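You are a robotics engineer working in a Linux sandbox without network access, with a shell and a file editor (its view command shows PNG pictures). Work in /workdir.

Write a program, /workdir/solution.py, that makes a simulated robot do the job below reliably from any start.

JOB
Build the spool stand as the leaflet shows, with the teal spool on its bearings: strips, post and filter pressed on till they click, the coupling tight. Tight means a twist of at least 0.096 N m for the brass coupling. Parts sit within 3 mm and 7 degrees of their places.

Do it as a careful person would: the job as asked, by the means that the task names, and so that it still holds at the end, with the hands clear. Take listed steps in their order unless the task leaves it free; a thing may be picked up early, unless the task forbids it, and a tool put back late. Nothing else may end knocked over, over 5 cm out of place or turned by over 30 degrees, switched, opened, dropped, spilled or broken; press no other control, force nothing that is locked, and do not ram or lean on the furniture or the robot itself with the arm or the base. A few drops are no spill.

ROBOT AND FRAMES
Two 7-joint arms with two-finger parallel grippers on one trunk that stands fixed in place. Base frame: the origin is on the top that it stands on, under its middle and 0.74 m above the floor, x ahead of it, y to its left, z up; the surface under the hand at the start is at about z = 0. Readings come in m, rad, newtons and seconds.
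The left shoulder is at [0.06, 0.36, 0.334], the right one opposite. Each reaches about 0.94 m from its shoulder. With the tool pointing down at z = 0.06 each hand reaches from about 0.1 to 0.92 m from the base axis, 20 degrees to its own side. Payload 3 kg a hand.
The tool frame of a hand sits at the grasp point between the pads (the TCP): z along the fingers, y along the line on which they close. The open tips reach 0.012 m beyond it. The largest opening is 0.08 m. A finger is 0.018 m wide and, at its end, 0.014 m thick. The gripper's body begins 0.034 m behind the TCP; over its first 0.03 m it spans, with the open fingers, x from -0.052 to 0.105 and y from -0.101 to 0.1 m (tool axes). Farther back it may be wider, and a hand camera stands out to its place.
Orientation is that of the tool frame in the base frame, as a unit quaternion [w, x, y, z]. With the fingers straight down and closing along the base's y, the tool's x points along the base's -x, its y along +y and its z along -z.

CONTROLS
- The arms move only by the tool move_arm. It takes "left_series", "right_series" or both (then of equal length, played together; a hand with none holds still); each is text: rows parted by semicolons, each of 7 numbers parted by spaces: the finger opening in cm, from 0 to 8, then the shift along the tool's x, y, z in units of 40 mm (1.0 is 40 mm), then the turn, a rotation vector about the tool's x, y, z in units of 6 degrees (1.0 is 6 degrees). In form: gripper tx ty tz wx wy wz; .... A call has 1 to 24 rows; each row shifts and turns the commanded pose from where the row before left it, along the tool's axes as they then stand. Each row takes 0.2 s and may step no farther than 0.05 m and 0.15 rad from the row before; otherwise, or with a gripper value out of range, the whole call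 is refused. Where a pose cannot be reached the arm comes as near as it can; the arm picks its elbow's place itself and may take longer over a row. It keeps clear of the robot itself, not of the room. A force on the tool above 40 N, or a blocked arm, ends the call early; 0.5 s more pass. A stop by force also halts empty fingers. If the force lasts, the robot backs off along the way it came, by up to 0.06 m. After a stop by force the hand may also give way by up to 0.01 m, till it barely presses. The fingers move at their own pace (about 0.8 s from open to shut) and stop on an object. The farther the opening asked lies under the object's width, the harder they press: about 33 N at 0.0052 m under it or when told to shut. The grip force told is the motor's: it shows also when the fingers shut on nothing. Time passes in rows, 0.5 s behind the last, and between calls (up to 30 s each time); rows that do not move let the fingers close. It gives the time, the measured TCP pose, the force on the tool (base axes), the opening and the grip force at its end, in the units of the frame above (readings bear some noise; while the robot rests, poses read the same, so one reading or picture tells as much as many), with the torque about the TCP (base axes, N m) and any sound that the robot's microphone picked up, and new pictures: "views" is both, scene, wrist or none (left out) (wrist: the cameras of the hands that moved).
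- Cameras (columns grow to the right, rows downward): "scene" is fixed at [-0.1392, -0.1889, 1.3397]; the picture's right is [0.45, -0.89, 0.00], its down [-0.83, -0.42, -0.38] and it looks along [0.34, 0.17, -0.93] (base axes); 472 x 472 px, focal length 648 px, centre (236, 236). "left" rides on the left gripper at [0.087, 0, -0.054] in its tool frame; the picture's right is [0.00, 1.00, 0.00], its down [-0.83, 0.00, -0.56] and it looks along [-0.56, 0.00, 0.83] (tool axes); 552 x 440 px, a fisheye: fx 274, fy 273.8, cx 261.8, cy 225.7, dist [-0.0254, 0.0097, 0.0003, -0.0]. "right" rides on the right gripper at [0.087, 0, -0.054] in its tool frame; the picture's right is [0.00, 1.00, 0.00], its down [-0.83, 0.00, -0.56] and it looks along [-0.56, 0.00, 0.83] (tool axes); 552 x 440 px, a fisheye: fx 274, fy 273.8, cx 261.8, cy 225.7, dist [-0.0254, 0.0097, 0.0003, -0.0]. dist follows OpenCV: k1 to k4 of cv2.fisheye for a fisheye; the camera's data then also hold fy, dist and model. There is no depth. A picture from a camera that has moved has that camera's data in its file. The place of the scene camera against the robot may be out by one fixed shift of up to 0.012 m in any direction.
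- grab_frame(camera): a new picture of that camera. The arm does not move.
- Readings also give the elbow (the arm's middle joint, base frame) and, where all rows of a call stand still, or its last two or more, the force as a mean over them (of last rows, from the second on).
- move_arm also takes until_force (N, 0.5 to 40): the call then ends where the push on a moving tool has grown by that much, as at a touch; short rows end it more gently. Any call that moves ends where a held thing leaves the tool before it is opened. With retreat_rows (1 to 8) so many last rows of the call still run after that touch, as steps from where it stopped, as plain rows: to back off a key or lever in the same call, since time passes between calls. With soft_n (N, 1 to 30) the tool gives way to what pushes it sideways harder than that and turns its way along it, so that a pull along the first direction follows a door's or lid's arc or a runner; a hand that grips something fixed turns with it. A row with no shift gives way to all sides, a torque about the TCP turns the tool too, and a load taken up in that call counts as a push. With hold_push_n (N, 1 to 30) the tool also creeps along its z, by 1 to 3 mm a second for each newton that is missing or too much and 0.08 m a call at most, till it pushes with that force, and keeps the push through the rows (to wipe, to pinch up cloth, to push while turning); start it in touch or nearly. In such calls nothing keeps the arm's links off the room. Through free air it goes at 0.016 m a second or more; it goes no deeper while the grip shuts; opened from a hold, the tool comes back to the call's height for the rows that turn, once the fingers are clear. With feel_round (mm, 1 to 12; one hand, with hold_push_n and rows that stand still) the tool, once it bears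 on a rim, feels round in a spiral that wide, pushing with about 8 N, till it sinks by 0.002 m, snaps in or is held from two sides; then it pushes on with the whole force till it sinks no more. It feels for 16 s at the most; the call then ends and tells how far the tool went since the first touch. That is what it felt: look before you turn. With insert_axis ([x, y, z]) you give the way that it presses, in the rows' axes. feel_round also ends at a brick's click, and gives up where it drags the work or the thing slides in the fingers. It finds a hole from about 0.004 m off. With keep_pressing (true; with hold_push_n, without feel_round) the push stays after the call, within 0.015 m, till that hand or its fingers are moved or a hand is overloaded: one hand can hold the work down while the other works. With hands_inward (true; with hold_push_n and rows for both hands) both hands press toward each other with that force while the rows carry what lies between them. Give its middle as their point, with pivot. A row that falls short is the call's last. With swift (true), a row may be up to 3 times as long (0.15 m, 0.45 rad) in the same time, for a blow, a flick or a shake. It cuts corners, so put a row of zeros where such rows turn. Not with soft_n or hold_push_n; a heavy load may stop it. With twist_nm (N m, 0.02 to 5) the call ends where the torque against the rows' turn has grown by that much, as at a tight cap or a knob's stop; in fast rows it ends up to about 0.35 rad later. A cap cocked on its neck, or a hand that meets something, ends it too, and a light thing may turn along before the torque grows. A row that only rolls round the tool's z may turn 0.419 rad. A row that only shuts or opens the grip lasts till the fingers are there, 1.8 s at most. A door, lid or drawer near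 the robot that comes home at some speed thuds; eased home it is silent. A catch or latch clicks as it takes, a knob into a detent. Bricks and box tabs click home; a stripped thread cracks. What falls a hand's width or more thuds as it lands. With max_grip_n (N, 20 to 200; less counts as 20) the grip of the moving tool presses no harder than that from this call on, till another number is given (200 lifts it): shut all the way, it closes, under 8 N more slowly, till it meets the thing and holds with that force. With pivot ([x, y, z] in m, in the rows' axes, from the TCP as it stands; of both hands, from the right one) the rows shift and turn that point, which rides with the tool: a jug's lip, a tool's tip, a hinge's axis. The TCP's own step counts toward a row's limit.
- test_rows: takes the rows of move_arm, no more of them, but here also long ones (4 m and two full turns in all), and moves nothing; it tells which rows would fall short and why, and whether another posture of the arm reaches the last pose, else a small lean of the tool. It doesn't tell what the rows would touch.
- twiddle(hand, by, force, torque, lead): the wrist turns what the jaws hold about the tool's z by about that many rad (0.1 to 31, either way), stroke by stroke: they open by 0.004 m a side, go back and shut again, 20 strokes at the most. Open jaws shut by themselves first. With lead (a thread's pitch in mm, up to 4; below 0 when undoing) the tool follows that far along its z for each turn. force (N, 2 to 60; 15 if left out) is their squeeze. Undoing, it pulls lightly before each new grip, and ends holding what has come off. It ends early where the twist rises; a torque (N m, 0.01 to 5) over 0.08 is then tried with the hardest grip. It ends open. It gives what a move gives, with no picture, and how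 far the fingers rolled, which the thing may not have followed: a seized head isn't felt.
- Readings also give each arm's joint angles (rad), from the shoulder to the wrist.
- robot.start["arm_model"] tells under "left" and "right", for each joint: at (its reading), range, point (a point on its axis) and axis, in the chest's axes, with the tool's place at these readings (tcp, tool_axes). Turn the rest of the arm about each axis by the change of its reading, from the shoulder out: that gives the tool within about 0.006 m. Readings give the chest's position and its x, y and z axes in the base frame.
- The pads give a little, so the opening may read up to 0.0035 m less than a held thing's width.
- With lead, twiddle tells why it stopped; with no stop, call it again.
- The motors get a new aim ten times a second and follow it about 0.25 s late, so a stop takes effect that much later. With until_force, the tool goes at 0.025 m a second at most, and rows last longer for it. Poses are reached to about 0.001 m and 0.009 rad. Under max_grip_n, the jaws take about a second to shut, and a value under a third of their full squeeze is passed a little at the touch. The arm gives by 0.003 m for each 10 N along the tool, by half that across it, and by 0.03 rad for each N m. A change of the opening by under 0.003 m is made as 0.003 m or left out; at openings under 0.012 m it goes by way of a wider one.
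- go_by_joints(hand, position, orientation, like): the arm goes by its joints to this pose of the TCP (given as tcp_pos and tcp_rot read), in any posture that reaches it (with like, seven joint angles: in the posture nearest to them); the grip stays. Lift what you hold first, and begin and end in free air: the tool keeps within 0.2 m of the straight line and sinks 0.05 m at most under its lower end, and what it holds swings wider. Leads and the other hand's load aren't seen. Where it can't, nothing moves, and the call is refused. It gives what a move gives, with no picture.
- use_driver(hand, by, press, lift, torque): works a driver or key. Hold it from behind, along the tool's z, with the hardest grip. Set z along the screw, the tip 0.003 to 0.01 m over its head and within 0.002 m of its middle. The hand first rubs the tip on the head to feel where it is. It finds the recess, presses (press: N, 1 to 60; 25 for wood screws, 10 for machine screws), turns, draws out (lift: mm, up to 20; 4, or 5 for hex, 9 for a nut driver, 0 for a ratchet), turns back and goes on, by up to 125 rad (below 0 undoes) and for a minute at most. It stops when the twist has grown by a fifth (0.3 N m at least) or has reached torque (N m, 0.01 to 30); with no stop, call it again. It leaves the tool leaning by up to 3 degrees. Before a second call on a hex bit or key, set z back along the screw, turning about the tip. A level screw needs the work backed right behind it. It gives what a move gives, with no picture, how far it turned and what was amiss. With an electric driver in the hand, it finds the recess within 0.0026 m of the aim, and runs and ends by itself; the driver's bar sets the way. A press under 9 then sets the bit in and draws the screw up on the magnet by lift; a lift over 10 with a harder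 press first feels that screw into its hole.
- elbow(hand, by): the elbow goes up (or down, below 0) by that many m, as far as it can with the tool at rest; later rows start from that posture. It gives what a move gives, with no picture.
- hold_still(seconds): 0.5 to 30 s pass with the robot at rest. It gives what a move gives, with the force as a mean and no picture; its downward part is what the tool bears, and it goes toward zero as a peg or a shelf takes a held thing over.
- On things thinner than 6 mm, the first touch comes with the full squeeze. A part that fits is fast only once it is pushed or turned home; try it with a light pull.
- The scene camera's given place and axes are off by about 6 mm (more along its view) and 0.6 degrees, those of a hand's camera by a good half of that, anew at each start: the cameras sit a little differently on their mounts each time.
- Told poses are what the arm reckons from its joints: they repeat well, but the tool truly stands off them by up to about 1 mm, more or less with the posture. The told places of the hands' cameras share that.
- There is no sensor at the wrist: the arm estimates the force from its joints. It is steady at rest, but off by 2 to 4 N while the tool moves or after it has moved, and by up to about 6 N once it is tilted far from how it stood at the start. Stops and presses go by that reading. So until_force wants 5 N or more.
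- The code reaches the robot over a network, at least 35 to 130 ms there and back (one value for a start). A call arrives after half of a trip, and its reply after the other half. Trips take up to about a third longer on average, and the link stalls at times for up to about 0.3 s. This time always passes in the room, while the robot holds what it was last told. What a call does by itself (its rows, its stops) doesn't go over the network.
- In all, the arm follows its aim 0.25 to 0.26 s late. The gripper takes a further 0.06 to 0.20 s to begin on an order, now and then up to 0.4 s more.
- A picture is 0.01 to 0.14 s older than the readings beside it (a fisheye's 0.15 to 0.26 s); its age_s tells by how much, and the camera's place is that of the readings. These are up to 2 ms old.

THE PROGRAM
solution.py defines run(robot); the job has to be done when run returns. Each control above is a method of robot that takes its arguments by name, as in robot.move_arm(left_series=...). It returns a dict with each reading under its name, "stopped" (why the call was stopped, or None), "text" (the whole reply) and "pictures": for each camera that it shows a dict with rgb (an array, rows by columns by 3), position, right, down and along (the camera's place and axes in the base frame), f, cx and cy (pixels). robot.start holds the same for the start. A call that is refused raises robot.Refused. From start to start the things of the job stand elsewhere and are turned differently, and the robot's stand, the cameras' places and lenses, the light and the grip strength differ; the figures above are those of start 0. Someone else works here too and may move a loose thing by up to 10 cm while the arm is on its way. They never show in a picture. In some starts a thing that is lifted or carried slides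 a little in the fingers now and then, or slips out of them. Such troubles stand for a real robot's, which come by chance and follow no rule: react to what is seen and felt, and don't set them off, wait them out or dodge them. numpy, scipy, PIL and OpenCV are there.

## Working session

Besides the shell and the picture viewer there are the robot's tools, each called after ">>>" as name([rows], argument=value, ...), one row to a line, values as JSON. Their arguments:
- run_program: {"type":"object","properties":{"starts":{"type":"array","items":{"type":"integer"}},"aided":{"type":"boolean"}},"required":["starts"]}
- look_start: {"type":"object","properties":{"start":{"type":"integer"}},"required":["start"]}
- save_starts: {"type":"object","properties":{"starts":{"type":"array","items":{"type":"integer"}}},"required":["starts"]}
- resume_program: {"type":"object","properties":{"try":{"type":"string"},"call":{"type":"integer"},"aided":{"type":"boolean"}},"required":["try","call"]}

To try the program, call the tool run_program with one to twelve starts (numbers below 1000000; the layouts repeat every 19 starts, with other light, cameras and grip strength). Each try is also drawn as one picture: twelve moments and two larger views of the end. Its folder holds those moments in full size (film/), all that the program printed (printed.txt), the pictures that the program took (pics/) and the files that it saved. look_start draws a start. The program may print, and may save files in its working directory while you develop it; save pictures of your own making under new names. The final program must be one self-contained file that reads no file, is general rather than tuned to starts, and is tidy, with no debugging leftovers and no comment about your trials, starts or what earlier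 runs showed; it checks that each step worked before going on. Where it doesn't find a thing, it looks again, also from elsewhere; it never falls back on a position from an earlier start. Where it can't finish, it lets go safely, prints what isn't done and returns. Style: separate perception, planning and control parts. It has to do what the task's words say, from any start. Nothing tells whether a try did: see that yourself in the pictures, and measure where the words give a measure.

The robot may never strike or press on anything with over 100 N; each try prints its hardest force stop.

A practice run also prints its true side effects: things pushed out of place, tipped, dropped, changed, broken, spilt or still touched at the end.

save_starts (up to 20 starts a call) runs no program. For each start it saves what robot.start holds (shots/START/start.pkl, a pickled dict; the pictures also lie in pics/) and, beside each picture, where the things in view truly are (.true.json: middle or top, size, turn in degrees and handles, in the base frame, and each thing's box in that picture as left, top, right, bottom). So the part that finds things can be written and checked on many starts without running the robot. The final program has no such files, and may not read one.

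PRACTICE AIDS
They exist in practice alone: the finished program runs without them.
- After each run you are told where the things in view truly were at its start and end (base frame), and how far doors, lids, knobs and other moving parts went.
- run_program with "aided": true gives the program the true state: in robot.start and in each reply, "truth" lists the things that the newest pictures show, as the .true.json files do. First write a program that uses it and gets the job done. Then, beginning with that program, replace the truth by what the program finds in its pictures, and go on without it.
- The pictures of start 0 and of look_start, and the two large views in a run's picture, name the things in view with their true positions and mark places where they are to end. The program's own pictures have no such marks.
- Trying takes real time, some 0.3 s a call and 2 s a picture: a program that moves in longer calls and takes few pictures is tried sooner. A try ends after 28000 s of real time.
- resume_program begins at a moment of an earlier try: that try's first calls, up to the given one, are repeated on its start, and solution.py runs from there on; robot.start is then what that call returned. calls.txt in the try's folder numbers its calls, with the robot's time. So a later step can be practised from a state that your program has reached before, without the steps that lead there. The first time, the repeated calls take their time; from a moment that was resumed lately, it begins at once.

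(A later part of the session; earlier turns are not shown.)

View /workdir/runs/077_start37/film.png

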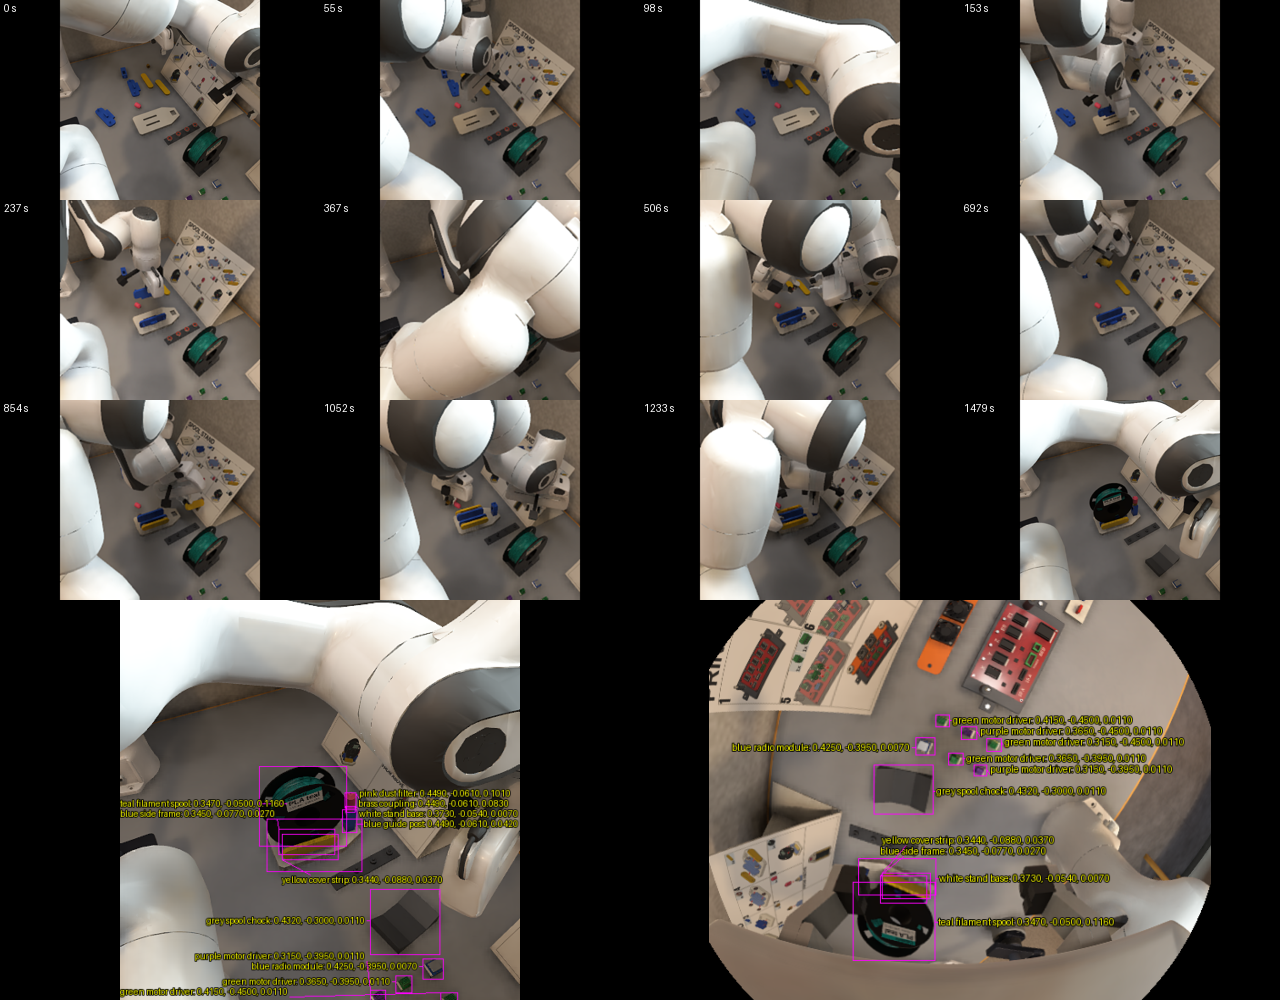

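```bash
cd /workdir && tail -45 runs/077_start37/log.txt | cut -c1-220; ls runs/077_start37 | grep -v "ck_\|rev_"; cat dev/harness.py
```

```text
[1060]    fit ba 0.63 n131 [-0.3  0.2 -0.  -0.  -0.  -0. ] fr 0.42 n33 [-0. -0.  0.  0.  0.  0.] fr 0.57 n30 [-0.  -0.  -0.   0.  -0.7  0. ] be 0.00 n0  be 0.00 n0  be 0.00 n0  be 0.00 n0  po 0.58 n164 [ 0.  -0.   0.   0
[1060]    fit ba 0.08 n146 [-11.7  -7.    0.1   0.   -0.   10.6] fr 0.17 n82 [-0.   0.   0.   0.   0.1  0. ] fr 0.10 n68 [ 0. -0. -0.  0.  0. -0.] be 0.00 n0  be 0.00 n0  be 0.00 n0  be 0.00 n0  po 0.02 n197 [-0.  0. -0.
[1060]    fit ba 0.07 n146 [-12.2  -5.4   0.1   0.    0.    9.1] fr 0.15 n82 [ 0.   0.   0.   0.   0.4 -0. ] fr 0.11 n71 [-0.  -0.  -0.   0.  -0.3  0. ] be 0.00 n0  be 0.00 n0  be 0.00 n0  be 0.00 n0  po 0.02 n200 [-0.  
[1060]    fit ba 0.63 n131 [-0.3  0.2 -0.  -0.  -0.  -0. ] fr 0.42 n33 [-0. -0.  0.  0.  0.  0.] fr 0.57 n30 [-0.  -0.  -0.   0.  -0.7  0. ] be 0.00 n0  be 0.00 n0  be 0.00 n0  be 0.00 n0  po 0.58 n164 [ 0.  -0.   0.   0
[1060]    fit ba 0.12 n110 [-4.7 -0.3  0.  -0.  -0.  -6.1] fr 0.00 n28 [-0. -0.  0. -0.  0. -0.] fr 0.00 n11 [ 0.  0.  0. -0.  0. -0.] be 0.00 n0  be 0.00 n0  be 0.00 n0  be 0.00 n0  po 0.00 n31 [ 0. -0.  0.  0.  0.  0.]
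[1060]    fit ba 0.12 n109 [-4.6 -0.3  0.  -0.  -0.  -6.2] fr 0.00 n28 [-0. -0.  0. -0.  0. -0.] fr 0.00 n12 [ 0.  0.  0. -0.  0. -0.] be 0.00 n0  be 0.00 n0  be 0.00 n0  be 0.00 n0  po 0.00 n31 [ 0. -0. -0.  0.  0.  0.]
[1060]    fit ba 0.63 n131 [-0.3  0.2 -0.  -0.  -0.  -0. ] fr 0.42 n33 [-0. -0.  0.  0.  0.  0.] fr 0.57 n30 [-0.  -0.  -0.   0.  -0.7  0. ] be 0.00 n0  be 0.00 n0  be 0.00 n0  be 0.00 n0  po 0.58 n164 [ 0.  -0.   0.   0
[1060]    fit sp 0.69 n95 [-0.  -0.1  0.6 -0.1  8.8  0.2]
[1060]    fit sp 0.72 n96 [-0.1 -0.1  0.4 -0.  -2.6  0.2]
[1060]    fit ba 0.62 n131 [-0.3  0.2 -0.1 -0.  -0.  -0. ] fr 0.42 n33 [-0. -0.  0.  0. -0.  0.] fr 0.57 n30 [-0.  -0.  -0.   0.  -0.7  0. ] be 0.00 n0  be 0.00 n0  be 0.00 n0  be 0.00 n0  po 0.55 n164 [ 0.  -0.   0.   0
[1060]    err base[-0.4 -0.1  0.1] frame[0.5 1.  0.6] frame[-0.1 -0.2  0.5] bearing[0.5 2.8 1.4] bearing[0.4 2.9 1.4] bearing[ 0.  -1.8  1.2] bearing[ 0.1 -3.   1.2] post[0.3 0.  0. ] spool[-0.4 -0.8  0.1]
[1061]   t=1457.6 move r [340.2 -51.3 197.4] F [-2.6  0.1 -3.3] w56.2 g41   
[1062]   t=1458.4 move r [340.7 -50.5 194.7] F [-4.1 -0.8 -2.8] w56.2 g41   
[1063]   t=1459.2 move r [340.8 -50.7 193.5] F [-3.1 -1.1 -3.1] w56.2 g41   
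[1064]   t=1460.0 move r [341.  -50.6 191. ] F [-2.1 -0.5 -3. ] w56.2 g41   
[1065]   t=1460.9 move r [340.7 -50.7 188.9] F [-0.7 -0.8 -3.9] w56.2 g41   
[1066]   t=1463.8 move r [340.8 -50.6 173.2] F [-1.7  0.2 -3.7] w56.2 g40 {'until_force': 6}  stopped in row 10 (right hand): the force on the tool changed by as much as was asked; the commanded pose now lies on the row'
[1067]   t=1465.0 move r [340.9 -50.6 173.3] F [-1.2  0.4 -2. ] w72.2 g0 {'max_grip_n': 200}  
[1068]   t=1466.4 move r [340.7 -50.9 190.9] F [-1.5  1.2 -1.6] w72.2 g0   
[1069]   t=1467.4 move r [340.7 -50.5 227.8] F [-1.2  1.8 -0.2] w72.2 g0   
[1072]    fit ba 0.61 n127 [ 0.7 -0.2 -0.1  0.   0.  -0. ] fr 0.62 n13 [ 0.  -0.   0.   0.   0.1 -0. ] fr 0.52 n23 [-0.  -0.   0.   0.  -0.1  0. ] be 0.00 n0  be 0.00 n0  be 0.00 n0  be 0.00 n0  po 0.51 n164 [ 0.   0.   
[1072]    fit ba 0.61 n127 [ 0.7 -0.2 -0.   0.   0.  -0. ] fr 0.62 n13 [-0. -0.  0.  0. -0.  0.] fr 0.57 n23 [ 0. -0.  0.  0. -0. -0.] be 0.00 n0  be 0.00 n0  be 0.00 n0  be 0.00 n0  po 0.49 n164 [ 0.   0.   0.  -0.1  0.
[1072]    fit ba 0.62 n127 [ 0.9 -0.3 -0.1  0.   0.   0. ] fr 0.46 n13 [ 0. -0.  0.  0.  0. -0.] fr 0.35 n23 [ 0. -0.  0.  0.  0. -0.] be 0.00 n0  be 0.00 n0  be 0.00 n0  be 0.00 n0  po 0.57 n164 [ 0.  0.  0. -0.  0.  0.
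[1072]    fit ba 0.61 n127 [ 0.7 -0.2 -0.1  0.   0.  -0. ] fr 0.62 n13 [ 0.  -0.   0.   0.   0.1 -0. ] fr 0.52 n23 [-0.  -0.   0.   0.  -0.1  0. ] be 0.00 n0  be 0.00 n0  be 0.00 n0  be 0.00 n0  po 0.49 n164 [ 0.   0.   
[1072]    fit ba 0.15 n119 [ -4.5 -15.1  -0.    0.    0.    4.4] fr 0.00 n0 [ 0.  -0.   0.   0.   0.1 -0. ] fr 0.00 n9 [-0. -0.  0.  0. -0. -0.] be 0.00 n0  be 0.00 n0  be 0.00 n0  be 0.00 n0  po 0.10 n210 [ 0. -0. -0.  
[1072]    fit ba 0.15 n120 [ -4.8 -15.3  -0.   -0.    0.    4.4] fr 0.00 n0 [ 0.  -0.   0.   0.   0.1 -0. ] fr 0.00 n10 [-0. -0.  0.  0. -0. -0.] be 0.00 n0  be 0.00 n0  be 0.00 n0  be 0.00 n0  po 0.10 n213 [ 0. -0. -0. 
[1072]    fit ba 0.61 n127 [ 0.7 -0.2 -0.1  0.   0.  -0. ] fr 0.62 n13 [ 0. -0.  0.  0.  0. -0.] fr 0.52 n23 [-0.  -0.   0.   0.  -0.1  0. ] be 0.00 n0  be 0.00 n0  be 0.00 n0  be 0.00 n0  po 0.49 n164 [ 0.   0.   0.  -0
[1072]    fit ba 0.20 n164 [10.6  3.6  0.   0.   0.   4.9] fr 0.00 n26 [-0.  0. -0. -0. -0.  0.] fr 0.03 n29 [ 0.  0.  0. -0.  0.  0.] be 0.00 n0  be 0.00 n0  be 0.00 n0  be 0.00 n0  po 0.07 n72 [ 0.  0.  0. -0.  0.  0.]
[1072]    fit ba 0.20 n164 [11.   3.7  0.   0.  -0.   4.7] fr 0.00 n26 [ 0.  0.  0.  0.  0. -0.] fr 0.03 n29 [-0. -0. -0.  0. -0. -0.] be 0.00 n0  be 0.00 n0  be 0.00 n0  be 0.00 n0  po 0.07 n72 [ 0. -0. -0.  0.  0. -0.]
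[1072]    fit ba 0.61 n127 [ 0.7 -0.2 -0.1  0.   0.  -0. ] fr 0.62 n13 [ 0.  -0.   0.   0.   0.1 -0. ] fr 0.52 n23 [-0.  -0.   0.   0.  -0.1  0. ] be 0.00 n0  be 0.00 n0  be 0.00 n0  be 0.00 n0  po 0.49 n164 [ 0.   0.   
[1072]    fit ba 0.13 n104 [  6.3 -11.8   0.    0.    0.    6.9] fr 0.00 n0 [ 0.  -0.   0.   0.   0.1 -0. ] fr 0.00 n10 [ 0. -0.  0.  0. -0. -0.] be 0.00 n0  be 0.00 n0  be 0.00 n0  be 0.00 n0  po 0.04 n123 [-0.  0. -0. 
[1072]    fit ba 0.15 n109 [  5.7 -14.4   0.   -0.   -0.    4.9] fr 0.00 n0 [ 0.  -0.   0.   0.   0.1 -0. ] fr 0.00 n9 [ 0. -0.  0.  0.  0. -0.] be 0.00 n0  be 0.00 n0  be 0.00 n0  be 0.00 n0  po 0.01 n127 [-0.  0. -0. -
[1072]    fit ba 0.61 n127 [ 0.7 -0.2 -0.1  0.   0.  -0. ] fr 0.62 n13 [ 0. -0.  0.  0.  0. -0.] fr 0.52 n23 [-0.  -0.   0.   0.  -0.1  0. ] be 0.00 n0  be 0.00 n0  be 0.00 n0  be 0.00 n0  po 0.49 n164 [ 0.   0.   0.  -0
[1072]    fit ba 0.20 n176 [ 7.9 -2.5 -0.  -0.  -0.  -3.9] fr 0.03 n32 [-0. -0.  0.  0. -0.  0.] fr 0.00 n41 [-0. -0.  0.  0. -0.  0.] be 0.00 n0  be 0.00 n0  be 0.00 n0  be 0.00 n0  po 0.28 n121 [ 0.  0. -0.  0. -0.  0.
[1072]    fit ba 0.20 n175 [ 8.  -2.5 -0.  -0.  -0.  -3.6] fr 0.03 n33 [-0. -0.  0.  0. -0.  0.] fr 0.00 n40 [-0. -0.  0.  0. -0.  0.] be 0.00 n0  be 0.00 n0  be 0.00 n0  be 0.00 n0  po 0.26 n121 [ 0.  0.  0.  0. -0. -0.
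[1072]    fit ba 0.61 n127 [ 0.7 -0.2 -0.1  0.   0.  -0. ] fr 0.62 n13 [ 0.  -0.   0.   0.   0.1 -0. ] fr 0.52 n23 [-0.  -0.   0.   0.  -0.1  0. ] be 0.00 n0  be 0.00 n0  be 0.00 n0  be 0.00 n0  po 0.49 n164 [ 0.   0.   
[1072]    err base[ 0.3 -0.3  0. ] frame[0.2 0.7 0.6] frame[ 0.6 -0.6  0.5] bearing[1.1 2.5 1.3] bearing[1.1 2.7 1.3] bearing[ 0.7 -2.4  1.3] bearing[ 0.7 -2.6  1.3] post[ 0.1 -0.2 -0. ]
[1072]    fit sp 0.78 n125 [-0.1 -0.1 -1.7 -0.1 -0.1  0.1]
[1072] >> back_off
[1072] CHECKPOINT 1072
[1073]   t=1475.8 go_b l [397.1 337.  361.3] F [ 0.5 -2.   0.1] w33.9 g0   
[1074]   t=1477.2 go_b r [ 429.3 -240.2  304.7] F [-1.9  1.3  0.4] w72.2 g0   
[1075]   t=1478.6 go_b r [ 395.3 -432.4  370.6] F [-2.2  3.5 -0.1] w72.2 g0   
[1075] CHECKPOINT 1075
[1075] END 12 904s
calls.txt
film
film.png
fits
log.txt
pics
printed.txt
solution.py
# ---- dev harness ----
import pickle, time, os, traceback
np.set_printoptions(precision=3, suppress=True, linewidth=170)
_log = None
CALLS = [0]; TROUBLES = [0]; MAX_TROUBLES = 6
def log(*a):
    global _log
    if _log is None: _log = open('log.txt', 'w')
    print(f"[{CALLS[0]}]", *a, file=_log, flush=True)
exec(open('/workdir/dev/dbg.py').read())
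_call = Link.call
def _logged(self, name, **kw):
    try:
        r = _call(self, name, **kw)
    except Trouble as t:
        log('REFUSED', name, t, {k: np.round(v, 3) if isinstance(v, list) else v for k, v in kw.items()}, [np.round(self.readings[s + '_joint angles'], 2) for s in SIDES]); raise
    CALLS[0] += 1
    if name not in ('grab_frame', 'hold_still'):
        sd = kw.get('hand') or ('left' if 'left_series' in kw else 'right')
        extra = [l for l in r['text'].split('\n') if l and not l.startswith(('left_', 'right_', 'clock', 'chest', 'truth', 'head', 'stopped')) and 'joints allow' not in l]
        opts = {k: v for k, v in kw.items() if k not in ('left_series', 'right_series', 'position', 'orientation', 'like', 'hand')}
        miss = np.abs(np.array(r[sd + '_joint angles']) - kw['like']).max() if 'like' in kw else 0
        log(f"  t={r['clock']:.1f}", name[:4], sd[0], np.round(np.array(r[sd + '_tcp_pos']) / MM, 1), 'F', np.round(r[sd + '_wrist_force'], 1), f"w{r[sd + '_gripper_width'] / MM:.1f} g{r[sd + '_grasp_force']:.0f}", opts or '', f"miss{miss:.2f}" if miss > 0.1 else '', r['stopped'] or '', *extra)
    return r
Link.call = _logged
_look = Crew.look
def _looked(self, *sides, **kw):
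    V = _look(self, *sides, **kw)
    for v in V:
        v.tag = f"{CALLS[0]:04d}_{v.side}"
    return V
Crew.look = _looked
_View = View.__init__
def _vinit(self, picture, *a):
    _View(self, picture, *a); self.picture = picture
View.__init__ = _vinit
def dump_views(name, V, crew):
    pickle.dump(dict(S=[dict(pic=v.picture, side=v.side, tools={s: t.prior for s, t in v.tools.items()}, openings=v.openings) for v in V], state=state_of(crew)), open(name + '.pkl', 'wb'))
def save_im(name, im): cv2.imwrite(name + '.png', np.ascontiguousarray(im[..., ::-1]))
def state_of(crew):
    c = crew.cell
    return dict(le=c.left_edge, fe=c.far_edge, fx=(c.fixtures.poses, c.fixtures.halves), calls=CALLS[0], fitted={k: c.parts.index(p) for k, p in c.fitted.items()}, stands2=[(c.parts.index(p) if p in c.parts else None, b.poses, b.halves) for p, b in c.stands.items()], leans=[p.spread is LEANING for p in c.parts], hints=c.hints, workplace=c.workplace, done=c.done, troubles=crew.troubles, ways={s: a.way_out for s, a in crew.arms.items()},
                origins=[p.origin and (p.origin[0].side, all_grasps(p).index(p.origin[0].grasp), p.origin[1]) for p in c.parts],
                priors=[p.place.prior for p in c.parts], grasps=[p.grasp and all_grasps(p).index(p.grasp) for p in c.parts], rng=pickle.dumps(crew.rng),
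                parts=[(p.kind.name, c.parts.index(p.carrier) if isinstance(p.carrier, Body) else p.carrier, p.place.pose, p.place.spread) for p in c.parts],
                lenses={s: (l.pose, l.spread) for s, l in crew.lenses.items()}, arms={s: (a.aim, a.grip) for s, a in crew.arms.items()},
                readings={k: v for k, v in crew.link.readings.items() if k not in ('pictures', 'truth')})
def checkpoint(crew, name):
    pickle.dump(state_of(crew), open(f'ck_{name}.pkl', 'wb')); log('CHECKPOINT', name)
def restored(robot, path):
    d = pickle.load(open(path, 'rb'))
    robot_start = dict(d['readings']); robot_start.update(robot.start)
    class R:
        start = robot_start
        def __getattr__(self, k): return getattr(robot, k)
    crew = Crew(R()); restore_state(crew, d); CALLS[0] = d['calls']
    for s, (aim, grip) in d['arms'].items(): crew.arms[s].aim, crew.arms[s].grip = aim, grip
    return crew
def guarded(body):
    def run(robot):
        box = {}
        try:
            body(robot, box)
        except Exception as e:
            log(traceback.format_exc()); print('failed:', e)
            if 'crew' in box: checkpoint(box['crew'], 'fail')
    return run
_fit = fit
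SAVE_FITS = [True]
def fit(views, bodies, others=(), reaches=(9, 5, 2.5, 2)):
    edges = _fit(views, bodies, others, reaches)
    import inspect
    who = [f.function for f in inspect.stack()[1:4]]
    if SAVE_FITS[0] and not {'find', 'find_leaflet', 'candidates', 'has_gone', 'follow_base', 'find_on_seat'} & set(who) and 0 < len(views) <= 4 and 'revise' not in who and all(hasattr(v, 'tag') for v in views):
        os.makedirs('fits', exist_ok=True)
        for v in views:
            try: save_im('fits/' + v.tag, draw(v, edges, 560))
            except Exception as e: log('draw', e)
        pickle.dump(dict(S=[dict(pic=v.picture, side=v.side, tools={s: t.prior for s, t in v.tools.items()}, openings=v.openings) for v in views], state=state_of(CREW[0]), truth=CREW[0].link.readings.get('truth')), open('fits/' + views[-1].tag + '.pkl', 'wb'))
        log('   fit', *[f"{getattr(b, 'name', '?')[:2]} {agreement(edges, b):.2f} n{sum(len(e.index) for e in edges if e.body is b)} {np.round(b.place.offset() / np.repeat([MM, DEG], 3), 1) if b.name != 'bearing' or b.carrier in SIDES or len(bodies) == 1 else ''}" for b in bodies if hasattr(b, 'name')], *[s[0] + str(np.round(t.offset()[:3] / MM, 1)) for s, t in views[-1].tools.items() if t.spread.max() > 1e-6 and len(views) > 1])
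    return edges
CREW = [None]
_Crew = Crew.__init__
def _cinit(self, robot):
    _Crew(self, robot); CREW[0] = self
Crew.__init__ = _cinit

NAMES = dict(base='stand base', frame='side frame', bearing='ball bearing', strip='cover strip', post='guide post', coupling='brass coupling', filter='dust filter', spool='teal')
_sight = Crew.sight
def _sighted(self, sides, parts, trusted):
    V = _sight(self, sides, parts, trusted); T = self.link.readings.get('truth'); out = []
    for p in parts if T else ():
        m = p.middle(V[0].tools); c = [np.array(t['centre']) for t in T if NAMES[p.name] in t['name']]
        if c: out.append(f"{p.name}{np.round((m - min(c, key=lambda x: np.linalg.norm(x - m))) / MM, 1)}")
    if out: log('   err', *out)
    return V
Crew.sight = _sighted
def traced(name):
    f = globals()[name]
    def g(*a, **k):
        log('>>', name, *[getattr(x, 'step', None) or getattr(x, 'name', None) or (x if isinstance(x, (tuple, str)) else '') or (f"{x.side} tilt{x.grasp.tilt} c{x.cost:.1f}" if isinstance(x, Pick) else f"tilt{x.tilt} {np.round(x.pose[:3, 3] / MM)}" if isinstance(x, Grasp) else '') for x in a[1:]])
        if name == 'back_off' and TROUBLES[0] >= MAX_TROUBLES and len(CREW[0].cell.done) < 12: raise SystemError('early stop')
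        if name in ('do_step', 'place_base', 'back_off'): checkpoint(CREW[0], f'{CALLS[0]:04d}')
        try: return f(*a, **k)
        except Trouble as t:
            if not getattr(t, 'told', 0): t.told = 1; TROUBLES[0] += 1; log('TROUBLE', t, '@', '<'.join(f'{x.name}:{x.lineno}' for x in traceback.extract_tb(t.__traceback__)[::-1] if x.name not in ('g', '_logged', '_sighted')))
            raise
    globals()[name] = g
for _n in 'do_step place_base back_off review nudge pick_up lay slide hand_over put_back take_stock look_at'.split(): traced(_n)
_revise = revise
def revise(cell, views, place):
    if views: dump_views('rev_' + views[-1].tag, views, CREW[0])
    b = cell.base.pose(); _revise(cell, views, place); log('   revise base', pp(inverse(b) @ cell.base.pose()))
_bring = Job.bring
def _brought(self):
    checkpoint(self.crew, f'{CALLS[0]:04d}'); log('>> bring', self.seat.step, self.arm.side, f'tilt{self.fitting.hold.tilt} c{self.fitting.cost:.1f}'); _bring(self)
Job.bring = _brought
_lose = Cell.lose
def _lost(self, part, near): log('LOSE', part.name, np.round(near, 3)); _lose(self, part, near)
Cell.lose = _lost
_enter = Cell.enter
def _entered(self, kind, pose, leans=False): log("enter", kind.name, "mid", np.round(apply(pose, kind.shape.middle), 3), "up", np.round(pose[2, :3], 2), "LEANS" * int(leans)); return _enter(self, kind, pose, leans)
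Cell.enter = _entered
_run = run
def run(robot):
    import glob
    global Crew, take_stock
    t0 = time.time()
    if robot.start['clock'] > 0:
        me = os.getcwd().rsplit('_start', 1)[1]
        for f in sorted(glob.glob(f'/workdir/runs/*_start{me}/ck_[0-9]*.pkl'), reverse=True):
            r = pickle.load(open(f, 'rb'))['readings']
            if -0.3 < robot.start['clock'] - r['clock'] < 31 and max(np.abs(np.subtract(r[s + '_tcp_pos'], robot.start[s + '_tcp_pos'])).max() for s in SIDES) < 2e-3: break
        else: return print('no checkpoint', robot.start['clock'])
        crew = restored(robot, f); log('from', f); crew.was_troubled = crew.troubles and 'back_off' in open(os.path.dirname(f) + '/log.txt').read().split('CHECKPOINT ' + f[-8:-4])[0][-200:]
        Crew = lambda robot: crew
        def take_stock(crew):
            if crew.was_troubled or any(a.way_out for a in crew.arms.values()): persist(crew, recover)
    try: _run(robot)
    except Exception as e:
        log(traceback.format_exc()); print('crashed:', repr(e))
    checkpoint(CREW[0], f'{CALLS[0]:04d}'); log('END', len(CREW[0].cell.done), f'{time.time() - t0:.0f}s'); print('done', len(CREW[0].cell.done), 'calls', CALLS[0])
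```

```bash
cd /workdir && for d in runs/0[5-7]*; do if grep -q "END 12" $d/log.txt 2>/dev/null; then echo "$d $(grep 'fit sp' $d/log.txt | tail -1 | cut -c1-70) | $(grep -o 'spool\[.*' $d/log.txt | tail -2 | tr '\n' ' ')"; fi; done; cat dev/src/20_fit.py
```

```text
runs/062_start12 [1052]    fit sp 0.23 n123 [ 0.1  0.   0.  -0.2  1.2  0.1] | spool[ 0.   1.2 -0.3] spool[-0.8  0.6  0.2] 
runs/064_start0 [1083]    fit sp 0.37 n83 [-0.1 -0.5  0.2 -0.  -1.4 -0.1] | spool[-0.2 -0.1 -1.4] spool[-0.5  0.6 -0.7] 
runs/071_start17 [1269]    fit sp 0.79 n121 [ 0.  -0.2 -1.2  0.1 -0.2 -0.1] | spool[ 0.1  0.9 -0.1] spool[ 0.   0.8 -0.5] 
runs/071_start2 [1062]    fit sp 0.75 n141 [ 0.   0.1 -1.7 -0.2  0.1 -0.1] | spool[-0.   0.6 -0.7] spool[ 0.6  0.5 -0.5] 
runs/071_start7 [1188]    fit sp 0.73 n163 [-0.  -0.1 -1.2  0.1  0.3  0. ] | spool[ 1.3 -0.1 -0.9] spool[ 0.5 -0.6 -0.4] 
runs/073_start20 [1553]    fit sp 0.23 n166 [-0.2  0.  -1.2 -0.  -0.8  0.2] | spool[-1.6  0.7 -0.3] spool[ 0.3 -0.2 -0.5] 
runs/073_start22 [1238]    fit sp 0.80 n120 [-0.1  0.2 -1.9  0.3 -0.2  0. ] | spool[-0.3 -0.2  0.4] spool[-0.1 -0.3 -0.8] 
runs/073_start28 [1569]    fit sp 0.30 n172 [ 0.3  0.3 -1.8 -0.1 -1.2 -0.3] | spool[ 0.3 -0.7 -1. ] spool[ 0.6 -0.8 -0.7] 
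runs/074_start23 [1172]    fit sp 0.79 n121 [-0.  -0.1 -1.2  0.2  0.5 -0. ] | spool[-0.6 -0.6 -1. ] spool[-1.  -0.1 -0.7] 
runs/074_start25 [1106]    fit sp 0.24 n168 [-0.1 -0.1 -0.6 -0.1 -0.8  0. ] | spool[-0.1 -0.  -0.7] spool[-0.2 -0.2 -0.3] 
runs/074_start27 [1204]    fit sp 0.75 n113 [ 0.  -0.1 -0.7 -0.1 -0.1 -0. ] | spool[ 0.   0.4 -0.4] spool[-0.3  0.3 -0.4] 
runs/075_start29 [1773]    fit sp 0.18 n114 [ 0.2 -0.1 -0.7 -0.   1.1 -0.2] | spool[ 0.1 -1.  -0.6] spool[-0.2 -1.2 -0.5] 
runs/075_start30 [1470]    fit sp 0.22 n121 [ 0.3 -0.2 -0.2 -0.2  0.8 -0.2] | spool[-0.2 -0.8 -1.5] spool[ 0.2 -0.1 -0.5] 
runs/076_start33 [1723]    fit sp 0.71 n119 [ 0.  -0.1 -0.9 -0.3  0.1  0. ] | spool[ 0.5  0.1 -0.6] spool[ 0.3 -0.5 -0.7] 
runs/077_start19 [1111]    fit sp 0.76 n114 [-0.  -0.1 -1.4 -0.   0.1  0. ] | spool[ 0.2  0.2 -1.5] spool[-0.1  0.7 -1.2] 
runs/077_start34 [1188]    fit sp 0.72 n113 [-0.  -0.1 -1.6 -0.3  0.4 -0. ] | spool[ 0.7 -0.5 -0.7] spool[ 0.5 -0.1 -0.3] 
runs/077_start35 [1156]    fit sp 0.80 n127 [-0.1  0.1 -1.4  0.1 -0.3  0. ] | spool[-0.5 -0.2 -0.2] spool[-0.5 -0.4 -0.1] 
runs/077_start37 [1072]    fit sp 0.78 n125 [-0.1 -0.1 -1.7 -0.1 -0.1  0.1] | spool[ 0.4 -0.3 -0.1] spool[-0.4 -0.8  0.1] 
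# ======================================================================================
# Perception: fitting shapes to pictures
# ======================================================================================

MIN_CONTRAST = 0.06     # the least step of a key that counts as an edge, in units of the table's brightness
EDGE_BIAS = 0.4         # by how many pixels all edges of a body may seem to lie too far out or in
BRIGHTNESS_KEYS = [COLOURS.index("white"), COLOURS.index("black")]
# For each colour: its hue, how far the hue may differ, and the least saturation.
HUES = {"blue": (-134, 16, 0.33), "yellow": (46, 10, 0.42), "pink": (-9, 12, 0.35), "brass": (41, 13, 0.33),
        "red": (4, 16, 0.14), "teal": (175, 16, 0.3), "orange": (30, 10, 0.3)}


class Guess:
    """A pose that a fit may shift, and turn about its pivot; the spread (mm and degrees, in its carrier's axes) tells how readily."""

    def __init__(self, pose, spread, pivot=(0, 0, 0)):
        self.pose, self.prior, self.pivot = pose, pose, pivot
        self.spread = np.maximum(np.repeat(spread, 6 // len(spread)) * np.repeat([MM, DEG], 3), 1e-7)

    def offset(self):
        return np.r_[apply(self.pose - self.prior, self.pivot), rotvec(self.pose[:3, :3] @ self.prior[:3, :3].T)]

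    def change(self, step):
        pivot = apply(self.pose, self.pivot)
        self.pose = shift(*pivot + step[:3]) @ turn(*step[3:]) @ shift(*-pivot) @ self.pose


def chained(chain):
    """The poses in the base frame of guesses that each ride on the one before."""
    return list(itertools.accumulate((guess.pose for guess in chain), np.matmul))


class Body:
    """A thing with its place: on the table (no carrier), on another body, or in the hand of that side."""

    def __init__(self, shape, pose, spread=(0, 0), carrier=None):
        self.shape, self.carrier, self.place = shape, carrier, Guess(pose, spread)

    def chain(self, tools):
        if isinstance(self.carrier, Body):
            return self.carrier.chain(tools) + [self.place]
        return ([tools[self.carrier]] if self.carrier else []) + [self.place]

    def belongs_to(self, other):
        """Whether this is the other body or rides on it."""
        return self is other or isinstance(self.carrier, Body) and self.carrier.belongs_to(other)

    def pose(self, tools=None):
        return chained(self.chain(tools))[-1]

    def middle(self, tools=None):
        return apply(self.pose(tools), self.shape.middle)

    def doubt(self, *spread):
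        """Frees the place for the next fit."""
        self.place = Guess(self.place.pose, spread)
        return self


class View:
    """A picture of a hand's camera, with the places of both hands at that moment."""

    def __init__(self, picture, side, lens, tools, openings):
        self.side, self.lens, self.tools, self.openings = side, lens, tools, openings
        self.centre = np.array([picture["cx"], picture["cy"]])
        self.focal = np.array([picture["f"], picture["fy"]])
        self.distortion = np.r_[picture["dist"][::-1], 1]
        self.image = self.balanced(picture["rgb"])
        self.size = np.array(self.image.shape[1::-1])
        self.keyed = {}
        red, green, blue = cv2.GaussianBlur(self.image, (0, 0), 0.8).transpose(2, 0, 1)
        top, least = np.max([red, green, blue], 0), np.min([red, green, blue], 0)
        self.hue = np.degrees(np.arctan2(np.sqrt(3) * (green - blue), 2 * red - green - blue))
        self.saturation, self.brightness = (top - least) / (top + 0.15), (red + green + blue) / 3

    @staticmethod
    def balanced(rgb):
        """The picture scaled so that its commonest grey, the table's, is one in each colour."""
        image = np.asarray(rgb, np.float32)
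        sample = cv2.blur(image, (5, 5))[20:340:6, 70:-70:6].reshape(-1, 3) + 1
        tint = sample / sample.mean(1, keepdims=True)
        grey = np.ones(3)
        for width in (0.3, 0.15, 0.08):
            grey = np.median(tint[np.argsort(np.abs(tint - grey).max(1))[:int(len(tint) * (0.3 + width))]], 0)
        return image / (grey * np.median(sample.mean(1))).astype(np.float32)

    def steadied(self, *spread):
        """A copy whose fits leave this view alone; the spread tells how far its own camera may give."""
        twin = copy.copy(self)
        twin.tools = {side: Guess(tool.pose, (0, 0)) for side, tool in self.tools.items()}
        twin.lens = Guess(self.lens.pose, spread or (0, 0))
        return twin

    def key(self, colour):
        if colour not in self.keyed:
            self.keyed[colour] = self.image @ np.array(KEYS[colour], np.float32)
        return self.keyed[colour]

    def masks(self, colour):
        """The pixels of that colour, by one or more thresholds."""
        if colour == "white":
            return [(self.brightness > level) & (self.saturation < 0.3) for level in (1.15, 1.35, 1.6)]
        hue, width, saturation = HUES[colour]
        return [(np.abs((self.hue - hue + 180) % 360 - 180) < width) & (self.saturation > saturation)]

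    @property
    def chain(self):
        return [self.tools[self.side], self.lens]

    @property
    def camera(self):
        return self.tools[self.side].pose @ self.lens.pose

    def project(self, points):
        local = apply(inverse(self.camera), points)
        radius = np.hypot(local[..., 0], local[..., 1]) + 1e-12
        angle = np.arctan2(radius, local[..., 2])
        bent = angle * np.polyval(self.distortion, np.minimum(angle, 1.5) ** 2)
        return self.centre + self.focal * local[..., :2] * (bent / radius)[..., None]

    def on_level(self, pixels, height):
        """Where the rays through the pixels meet the level plane at that height."""
        flat = (pixels - self.centre) / self.focal
        bent = angle = np.linalg.norm(flat, axis=-1, keepdims=True)
        for _ in range(3):
            angle = bent / np.polyval(self.distortion, angle ** 2)
        rays = np.concatenate([unit(flat) * np.sin(angle), np.cos(angle)], -1) @ self.camera[:3, :3].T
        eye = self.camera[:3, 3]
        return eye + rays * (height - eye[2]) / np.minimum(rays[..., 2:], -1e-3)

    def shows(self, points):
        """Which points lie in the picture and are not hidden by a hand."""
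        pixels = self.project(points)
        inside = ((pixels > 4) & (pixels < self.size - 5)).all(1) & (np.linalg.norm(pixels - self.centre, axis=1) < 268)
        for side, tool in self.tools.items():
            boxes = finger_shadows(self.openings[side]) + (GRIPPER.grown(1.5 * MM) if side == self.side else PALM + WRIST)
            inside[inside] = ~boxes.moved(tool.pose).hide(self.camera[:3, 3], points[inside])
        return inside

    def sample(self, image, pixels):
        pixels = pixels.astype(np.float32)
        return cv2.remap(image, pixels[..., 0], pixels[..., 1], cv2.INTER_CUBIC, borderMode=cv2.BORDER_REPLICATE)


class Edges:
    """The edge points of one body that should show in one view, and where the picture has them."""

    def __init__(self, view, body, scene, reach):
        """scene: all bodies that may hide it or stand behind it; reach: how far to search, in pixels."""
        self.view, self.body = view, body
        shape, pose, eye = body.shape, body.pose(view.tools), view.camera[:3, 3]
        index, outward = shape.edges_seen_from(apply(inverse(pose), eye))
        points, outward = apply(pose, shape.points[index]), outward @ pose[:3, :3].T
        pixel = np.linalg.norm(points - eye, axis=1, keepdims=True) / view.focal[0]
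        beside = points + outward * pixel * 2.5
        keep = view.shows(points - outward * pixel * 1.5)
        keep[keep] = view.shows(beside[keep])
        for other in scene if keep.any() else ():
            kept = index[keep]
            local = inverse(other.pose(view.tools))
            own_eye = apply(local, eye)
            behind = other.shape.hits(own_eye, apply(local, beside[keep]))
            if other is body:
                alike = ~shape.is_mark[kept, None] & (np.array(shape.piece_colours) >= 0)
                spoilt = other.shape.hits(own_eye, shape.points[kept]).min(1) < 0.995
            else:
                spoilt = np.minimum(behind + 0.08, other.shape.hits(own_eye, apply(local, (2 * points - beside)[keep]))).min(1) < 1
                alike = (other.shape.piece_colours == shape.colours[kept, None]) | np.isin(shape.colours[kept, None], BRIGHTNESS_KEYS)
            keep[keep] = ~(spoilt | (alike & np.isfinite(behind)).any(1))
        self.index, points, outward = index[keep], points[keep], outward[keep]
        if not keep.any():
            return
        pixels = view.project(points)
        along = unit(view.project(points + 1e-4 * shape.tangents[self.index] @ pose[:3, :3].T) - pixels)
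        normals = along[:, ::-1] * (1, -1)
        self.normals = normals * np.sign((normals * (view.project(points + 1e-4 * outward) - pixels)).sum(1))[:, None]
        offsets, self.contrast = self.search(pixels, along, reach)
        self.found = pixels + self.normals * offsets[:, None]
        self.rarity = 1 / (0.1 + 1.8 * ((self.normals @ self.normals.T) ** 2).mean(1))     # so that long sides do not outvote the ends

    def search(self, pixels, along, reach):
        """Along each normal, the place where the colour's key falls most steeply, and by how much it falls."""
        steps = np.arange(-reach - 3, reach + 3.01, 0.5)
        profiles = np.zeros((len(pixels), len(steps)))
        colours = self.body.shape.colours[self.index]
        for colour in np.unique(colours):
            rows = colours == colour
            lines = pixels[rows, None] + self.normals[rows, None] * steps[:, None]
            image = self.view.key(COLOURS[colour])
            profiles[rows] = np.mean([self.view.sample(image, lines + s * along[rows, None]) for s in (-1, 0, 1)], 0)
        slopes = -ndimage.gaussian_filter1d(profiles, 1.6, axis=1, order=1, mode="nearest") * 6
        peaks = (slopes >= np.roll(slopes, 1, 1)) & (slopes > np.roll(slopes, -1, 1)) & (np.abs(steps) <= reach + 0.5)
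        best = np.argmax(peaks * slopes * np.exp(-0.7 * (steps / reach) ** 2), 1).clip(1, len(steps) - 2)
        rows = np.arange(len(best))
        before, at, after = (slopes[rows, best + k] for k in (-1, 0, 1))
        offsets = steps[best] + 0.25 * np.clip((after - before) / (2 * at - before - after + 1e-9), -1, 1)
        return offsets, at * peaks[rows, best]

    def points(self):
        return apply(self.body.pose(self.view.tools), self.body.shape.points[self.index])

    def errors(self):
        return ((self.found - self.view.project(self.points())) * self.normals).sum(1)

    def agreeing(self):
        return (np.abs(self.errors()) < 1.0) & (self.contrast > MIN_CONTRAST)

    def slopes(self):
        """For each guess on which the points' places in the picture hang, how they follow it along their normals."""
        points = self.points()
        moved = self.view.project(points[:, None] + 1e-5 * np.eye(3)) - self.view.project(points)[:, None]
        gradient = (moved * self.normals[:, None]).sum(2) / 1e-5
        for chain, sign in ((self.body.chain(self.view.tools), 1), (self.view.chain, -1)):
            for guess, pose in zip(chain, chained(chain)):
                axes = pose[:3, :3] @ guess.pose[:3, :3].T
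                yield guess, sign * np.hstack([gradient @ axes, np.cross(points - apply(pose, guess.pivot), gradient) @ axes])


def fit(views, bodies, others=(), reaches=(9, 5, 2.5, 2)):
    """Adjusts the bodies, the hands and the lenses till the edges match; gives the edges of the last round."""
    scene = list(bodies) + [body for body in others if body not in bodies]
    for reach in reaches:
        edges = [Edges(view, body, scene, reach) for view in views for body in bodies]
        edges = [e for e in edges if len(e.index)]
        guesses = list({id(g): g for e in edges for g in e.body.chain(e.view.tools) + e.view.chain}.values())
        columns = {id(guess): slice(6 * k, 6 * k + 6) for k, guess in enumerate(guesses)}
        for scale in np.array([0.5, 0.3, 0.2]) * reach if edges else ():
            spread = np.concatenate([guess.spread for guess in guesses])
            normal, pull = np.eye(len(spread)), -np.concatenate([guess.offset() for guess in guesses]) / spread
            for e in edges:
                errors, jacobian = e.errors(), np.zeros((len(e.index), len(spread)))
                for guess, slopes in e.slopes():
                    jacobian[:, columns[id(guess)]] += slopes * guess.spread
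                weights = np.clip(e.contrast / (3 * MIN_CONTRAST) - 0.25, 0, 1) / (1 + (errors / scale) ** 2) ** 2
                weights = weights * e.rarity / max(0.8, 0.4 * reach) ** 2
                weighted = (jacobian - weights @ jacobian / (weights.sum() + EDGE_BIAS ** -2)) * weights[:, None]
                normal += weighted.T @ jacobian
                pull += weighted.T @ errors
            change = np.linalg.solve(normal, pull) * spread
            for guess in guesses:
                guess.change(change[columns[id(guess)]])
    return edges


def agreement(edges, body, least=12):
    """The share of the edge points of the body and its riders that the pictures bear out."""
    marks = np.concatenate([e.agreeing() for e in edges if e.body.belongs_to(body)] + [np.zeros(0)])
    return marks.sum() / max(len(marks), least)


def points_seen(edges, body):
    return sum(len(e.index) for e in edges if e.body.belongs_to(body))


def in_sight(edges, body, least=16):
    return points_seen(edges, body) >= least


def track(views, bodies, others, spreads):
    """Like fit; but a body of the spreads that is not borne out is sought farther off, within its spread.

    A long body that lies about is also sought along its length, where its sides alone would go on matching.
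    """
    edges = fit(views, bodies, others)
    for body, spread in spreads.items():
        best, place, group = agreement(edges, body), body.place, [one for one in bodies if one.belongs_to(body)]
        start, size, count = place.prior, np.ptp(body.shape.corners, axis=0), points_seen(edges, body)
        long = not body.carrier and size.max() > 1.8 * np.median(size)
        for along in (0, 0.03, -0.03, 0.06, -0.06)[:5 if long else 1]:
            if best < 0.72:
                body.place = Guess(start @ shift(*along * (size == size.max())), spread)
                fit([view.steadied() for view in views], group, others, (36, 24, 16, 10, 6, 3))
                trial = fit([view.steadied(0.7, 0.1) for view in views], group, others, (3, 2))
                score = agreement(trial, body, max(12, count * bool(along)))
                if score > best + (0.15 if along else 0.05):
                    best, place = score, body.place
                body.place = place
                edges = fit(views, bodies, others)
    return edges
```

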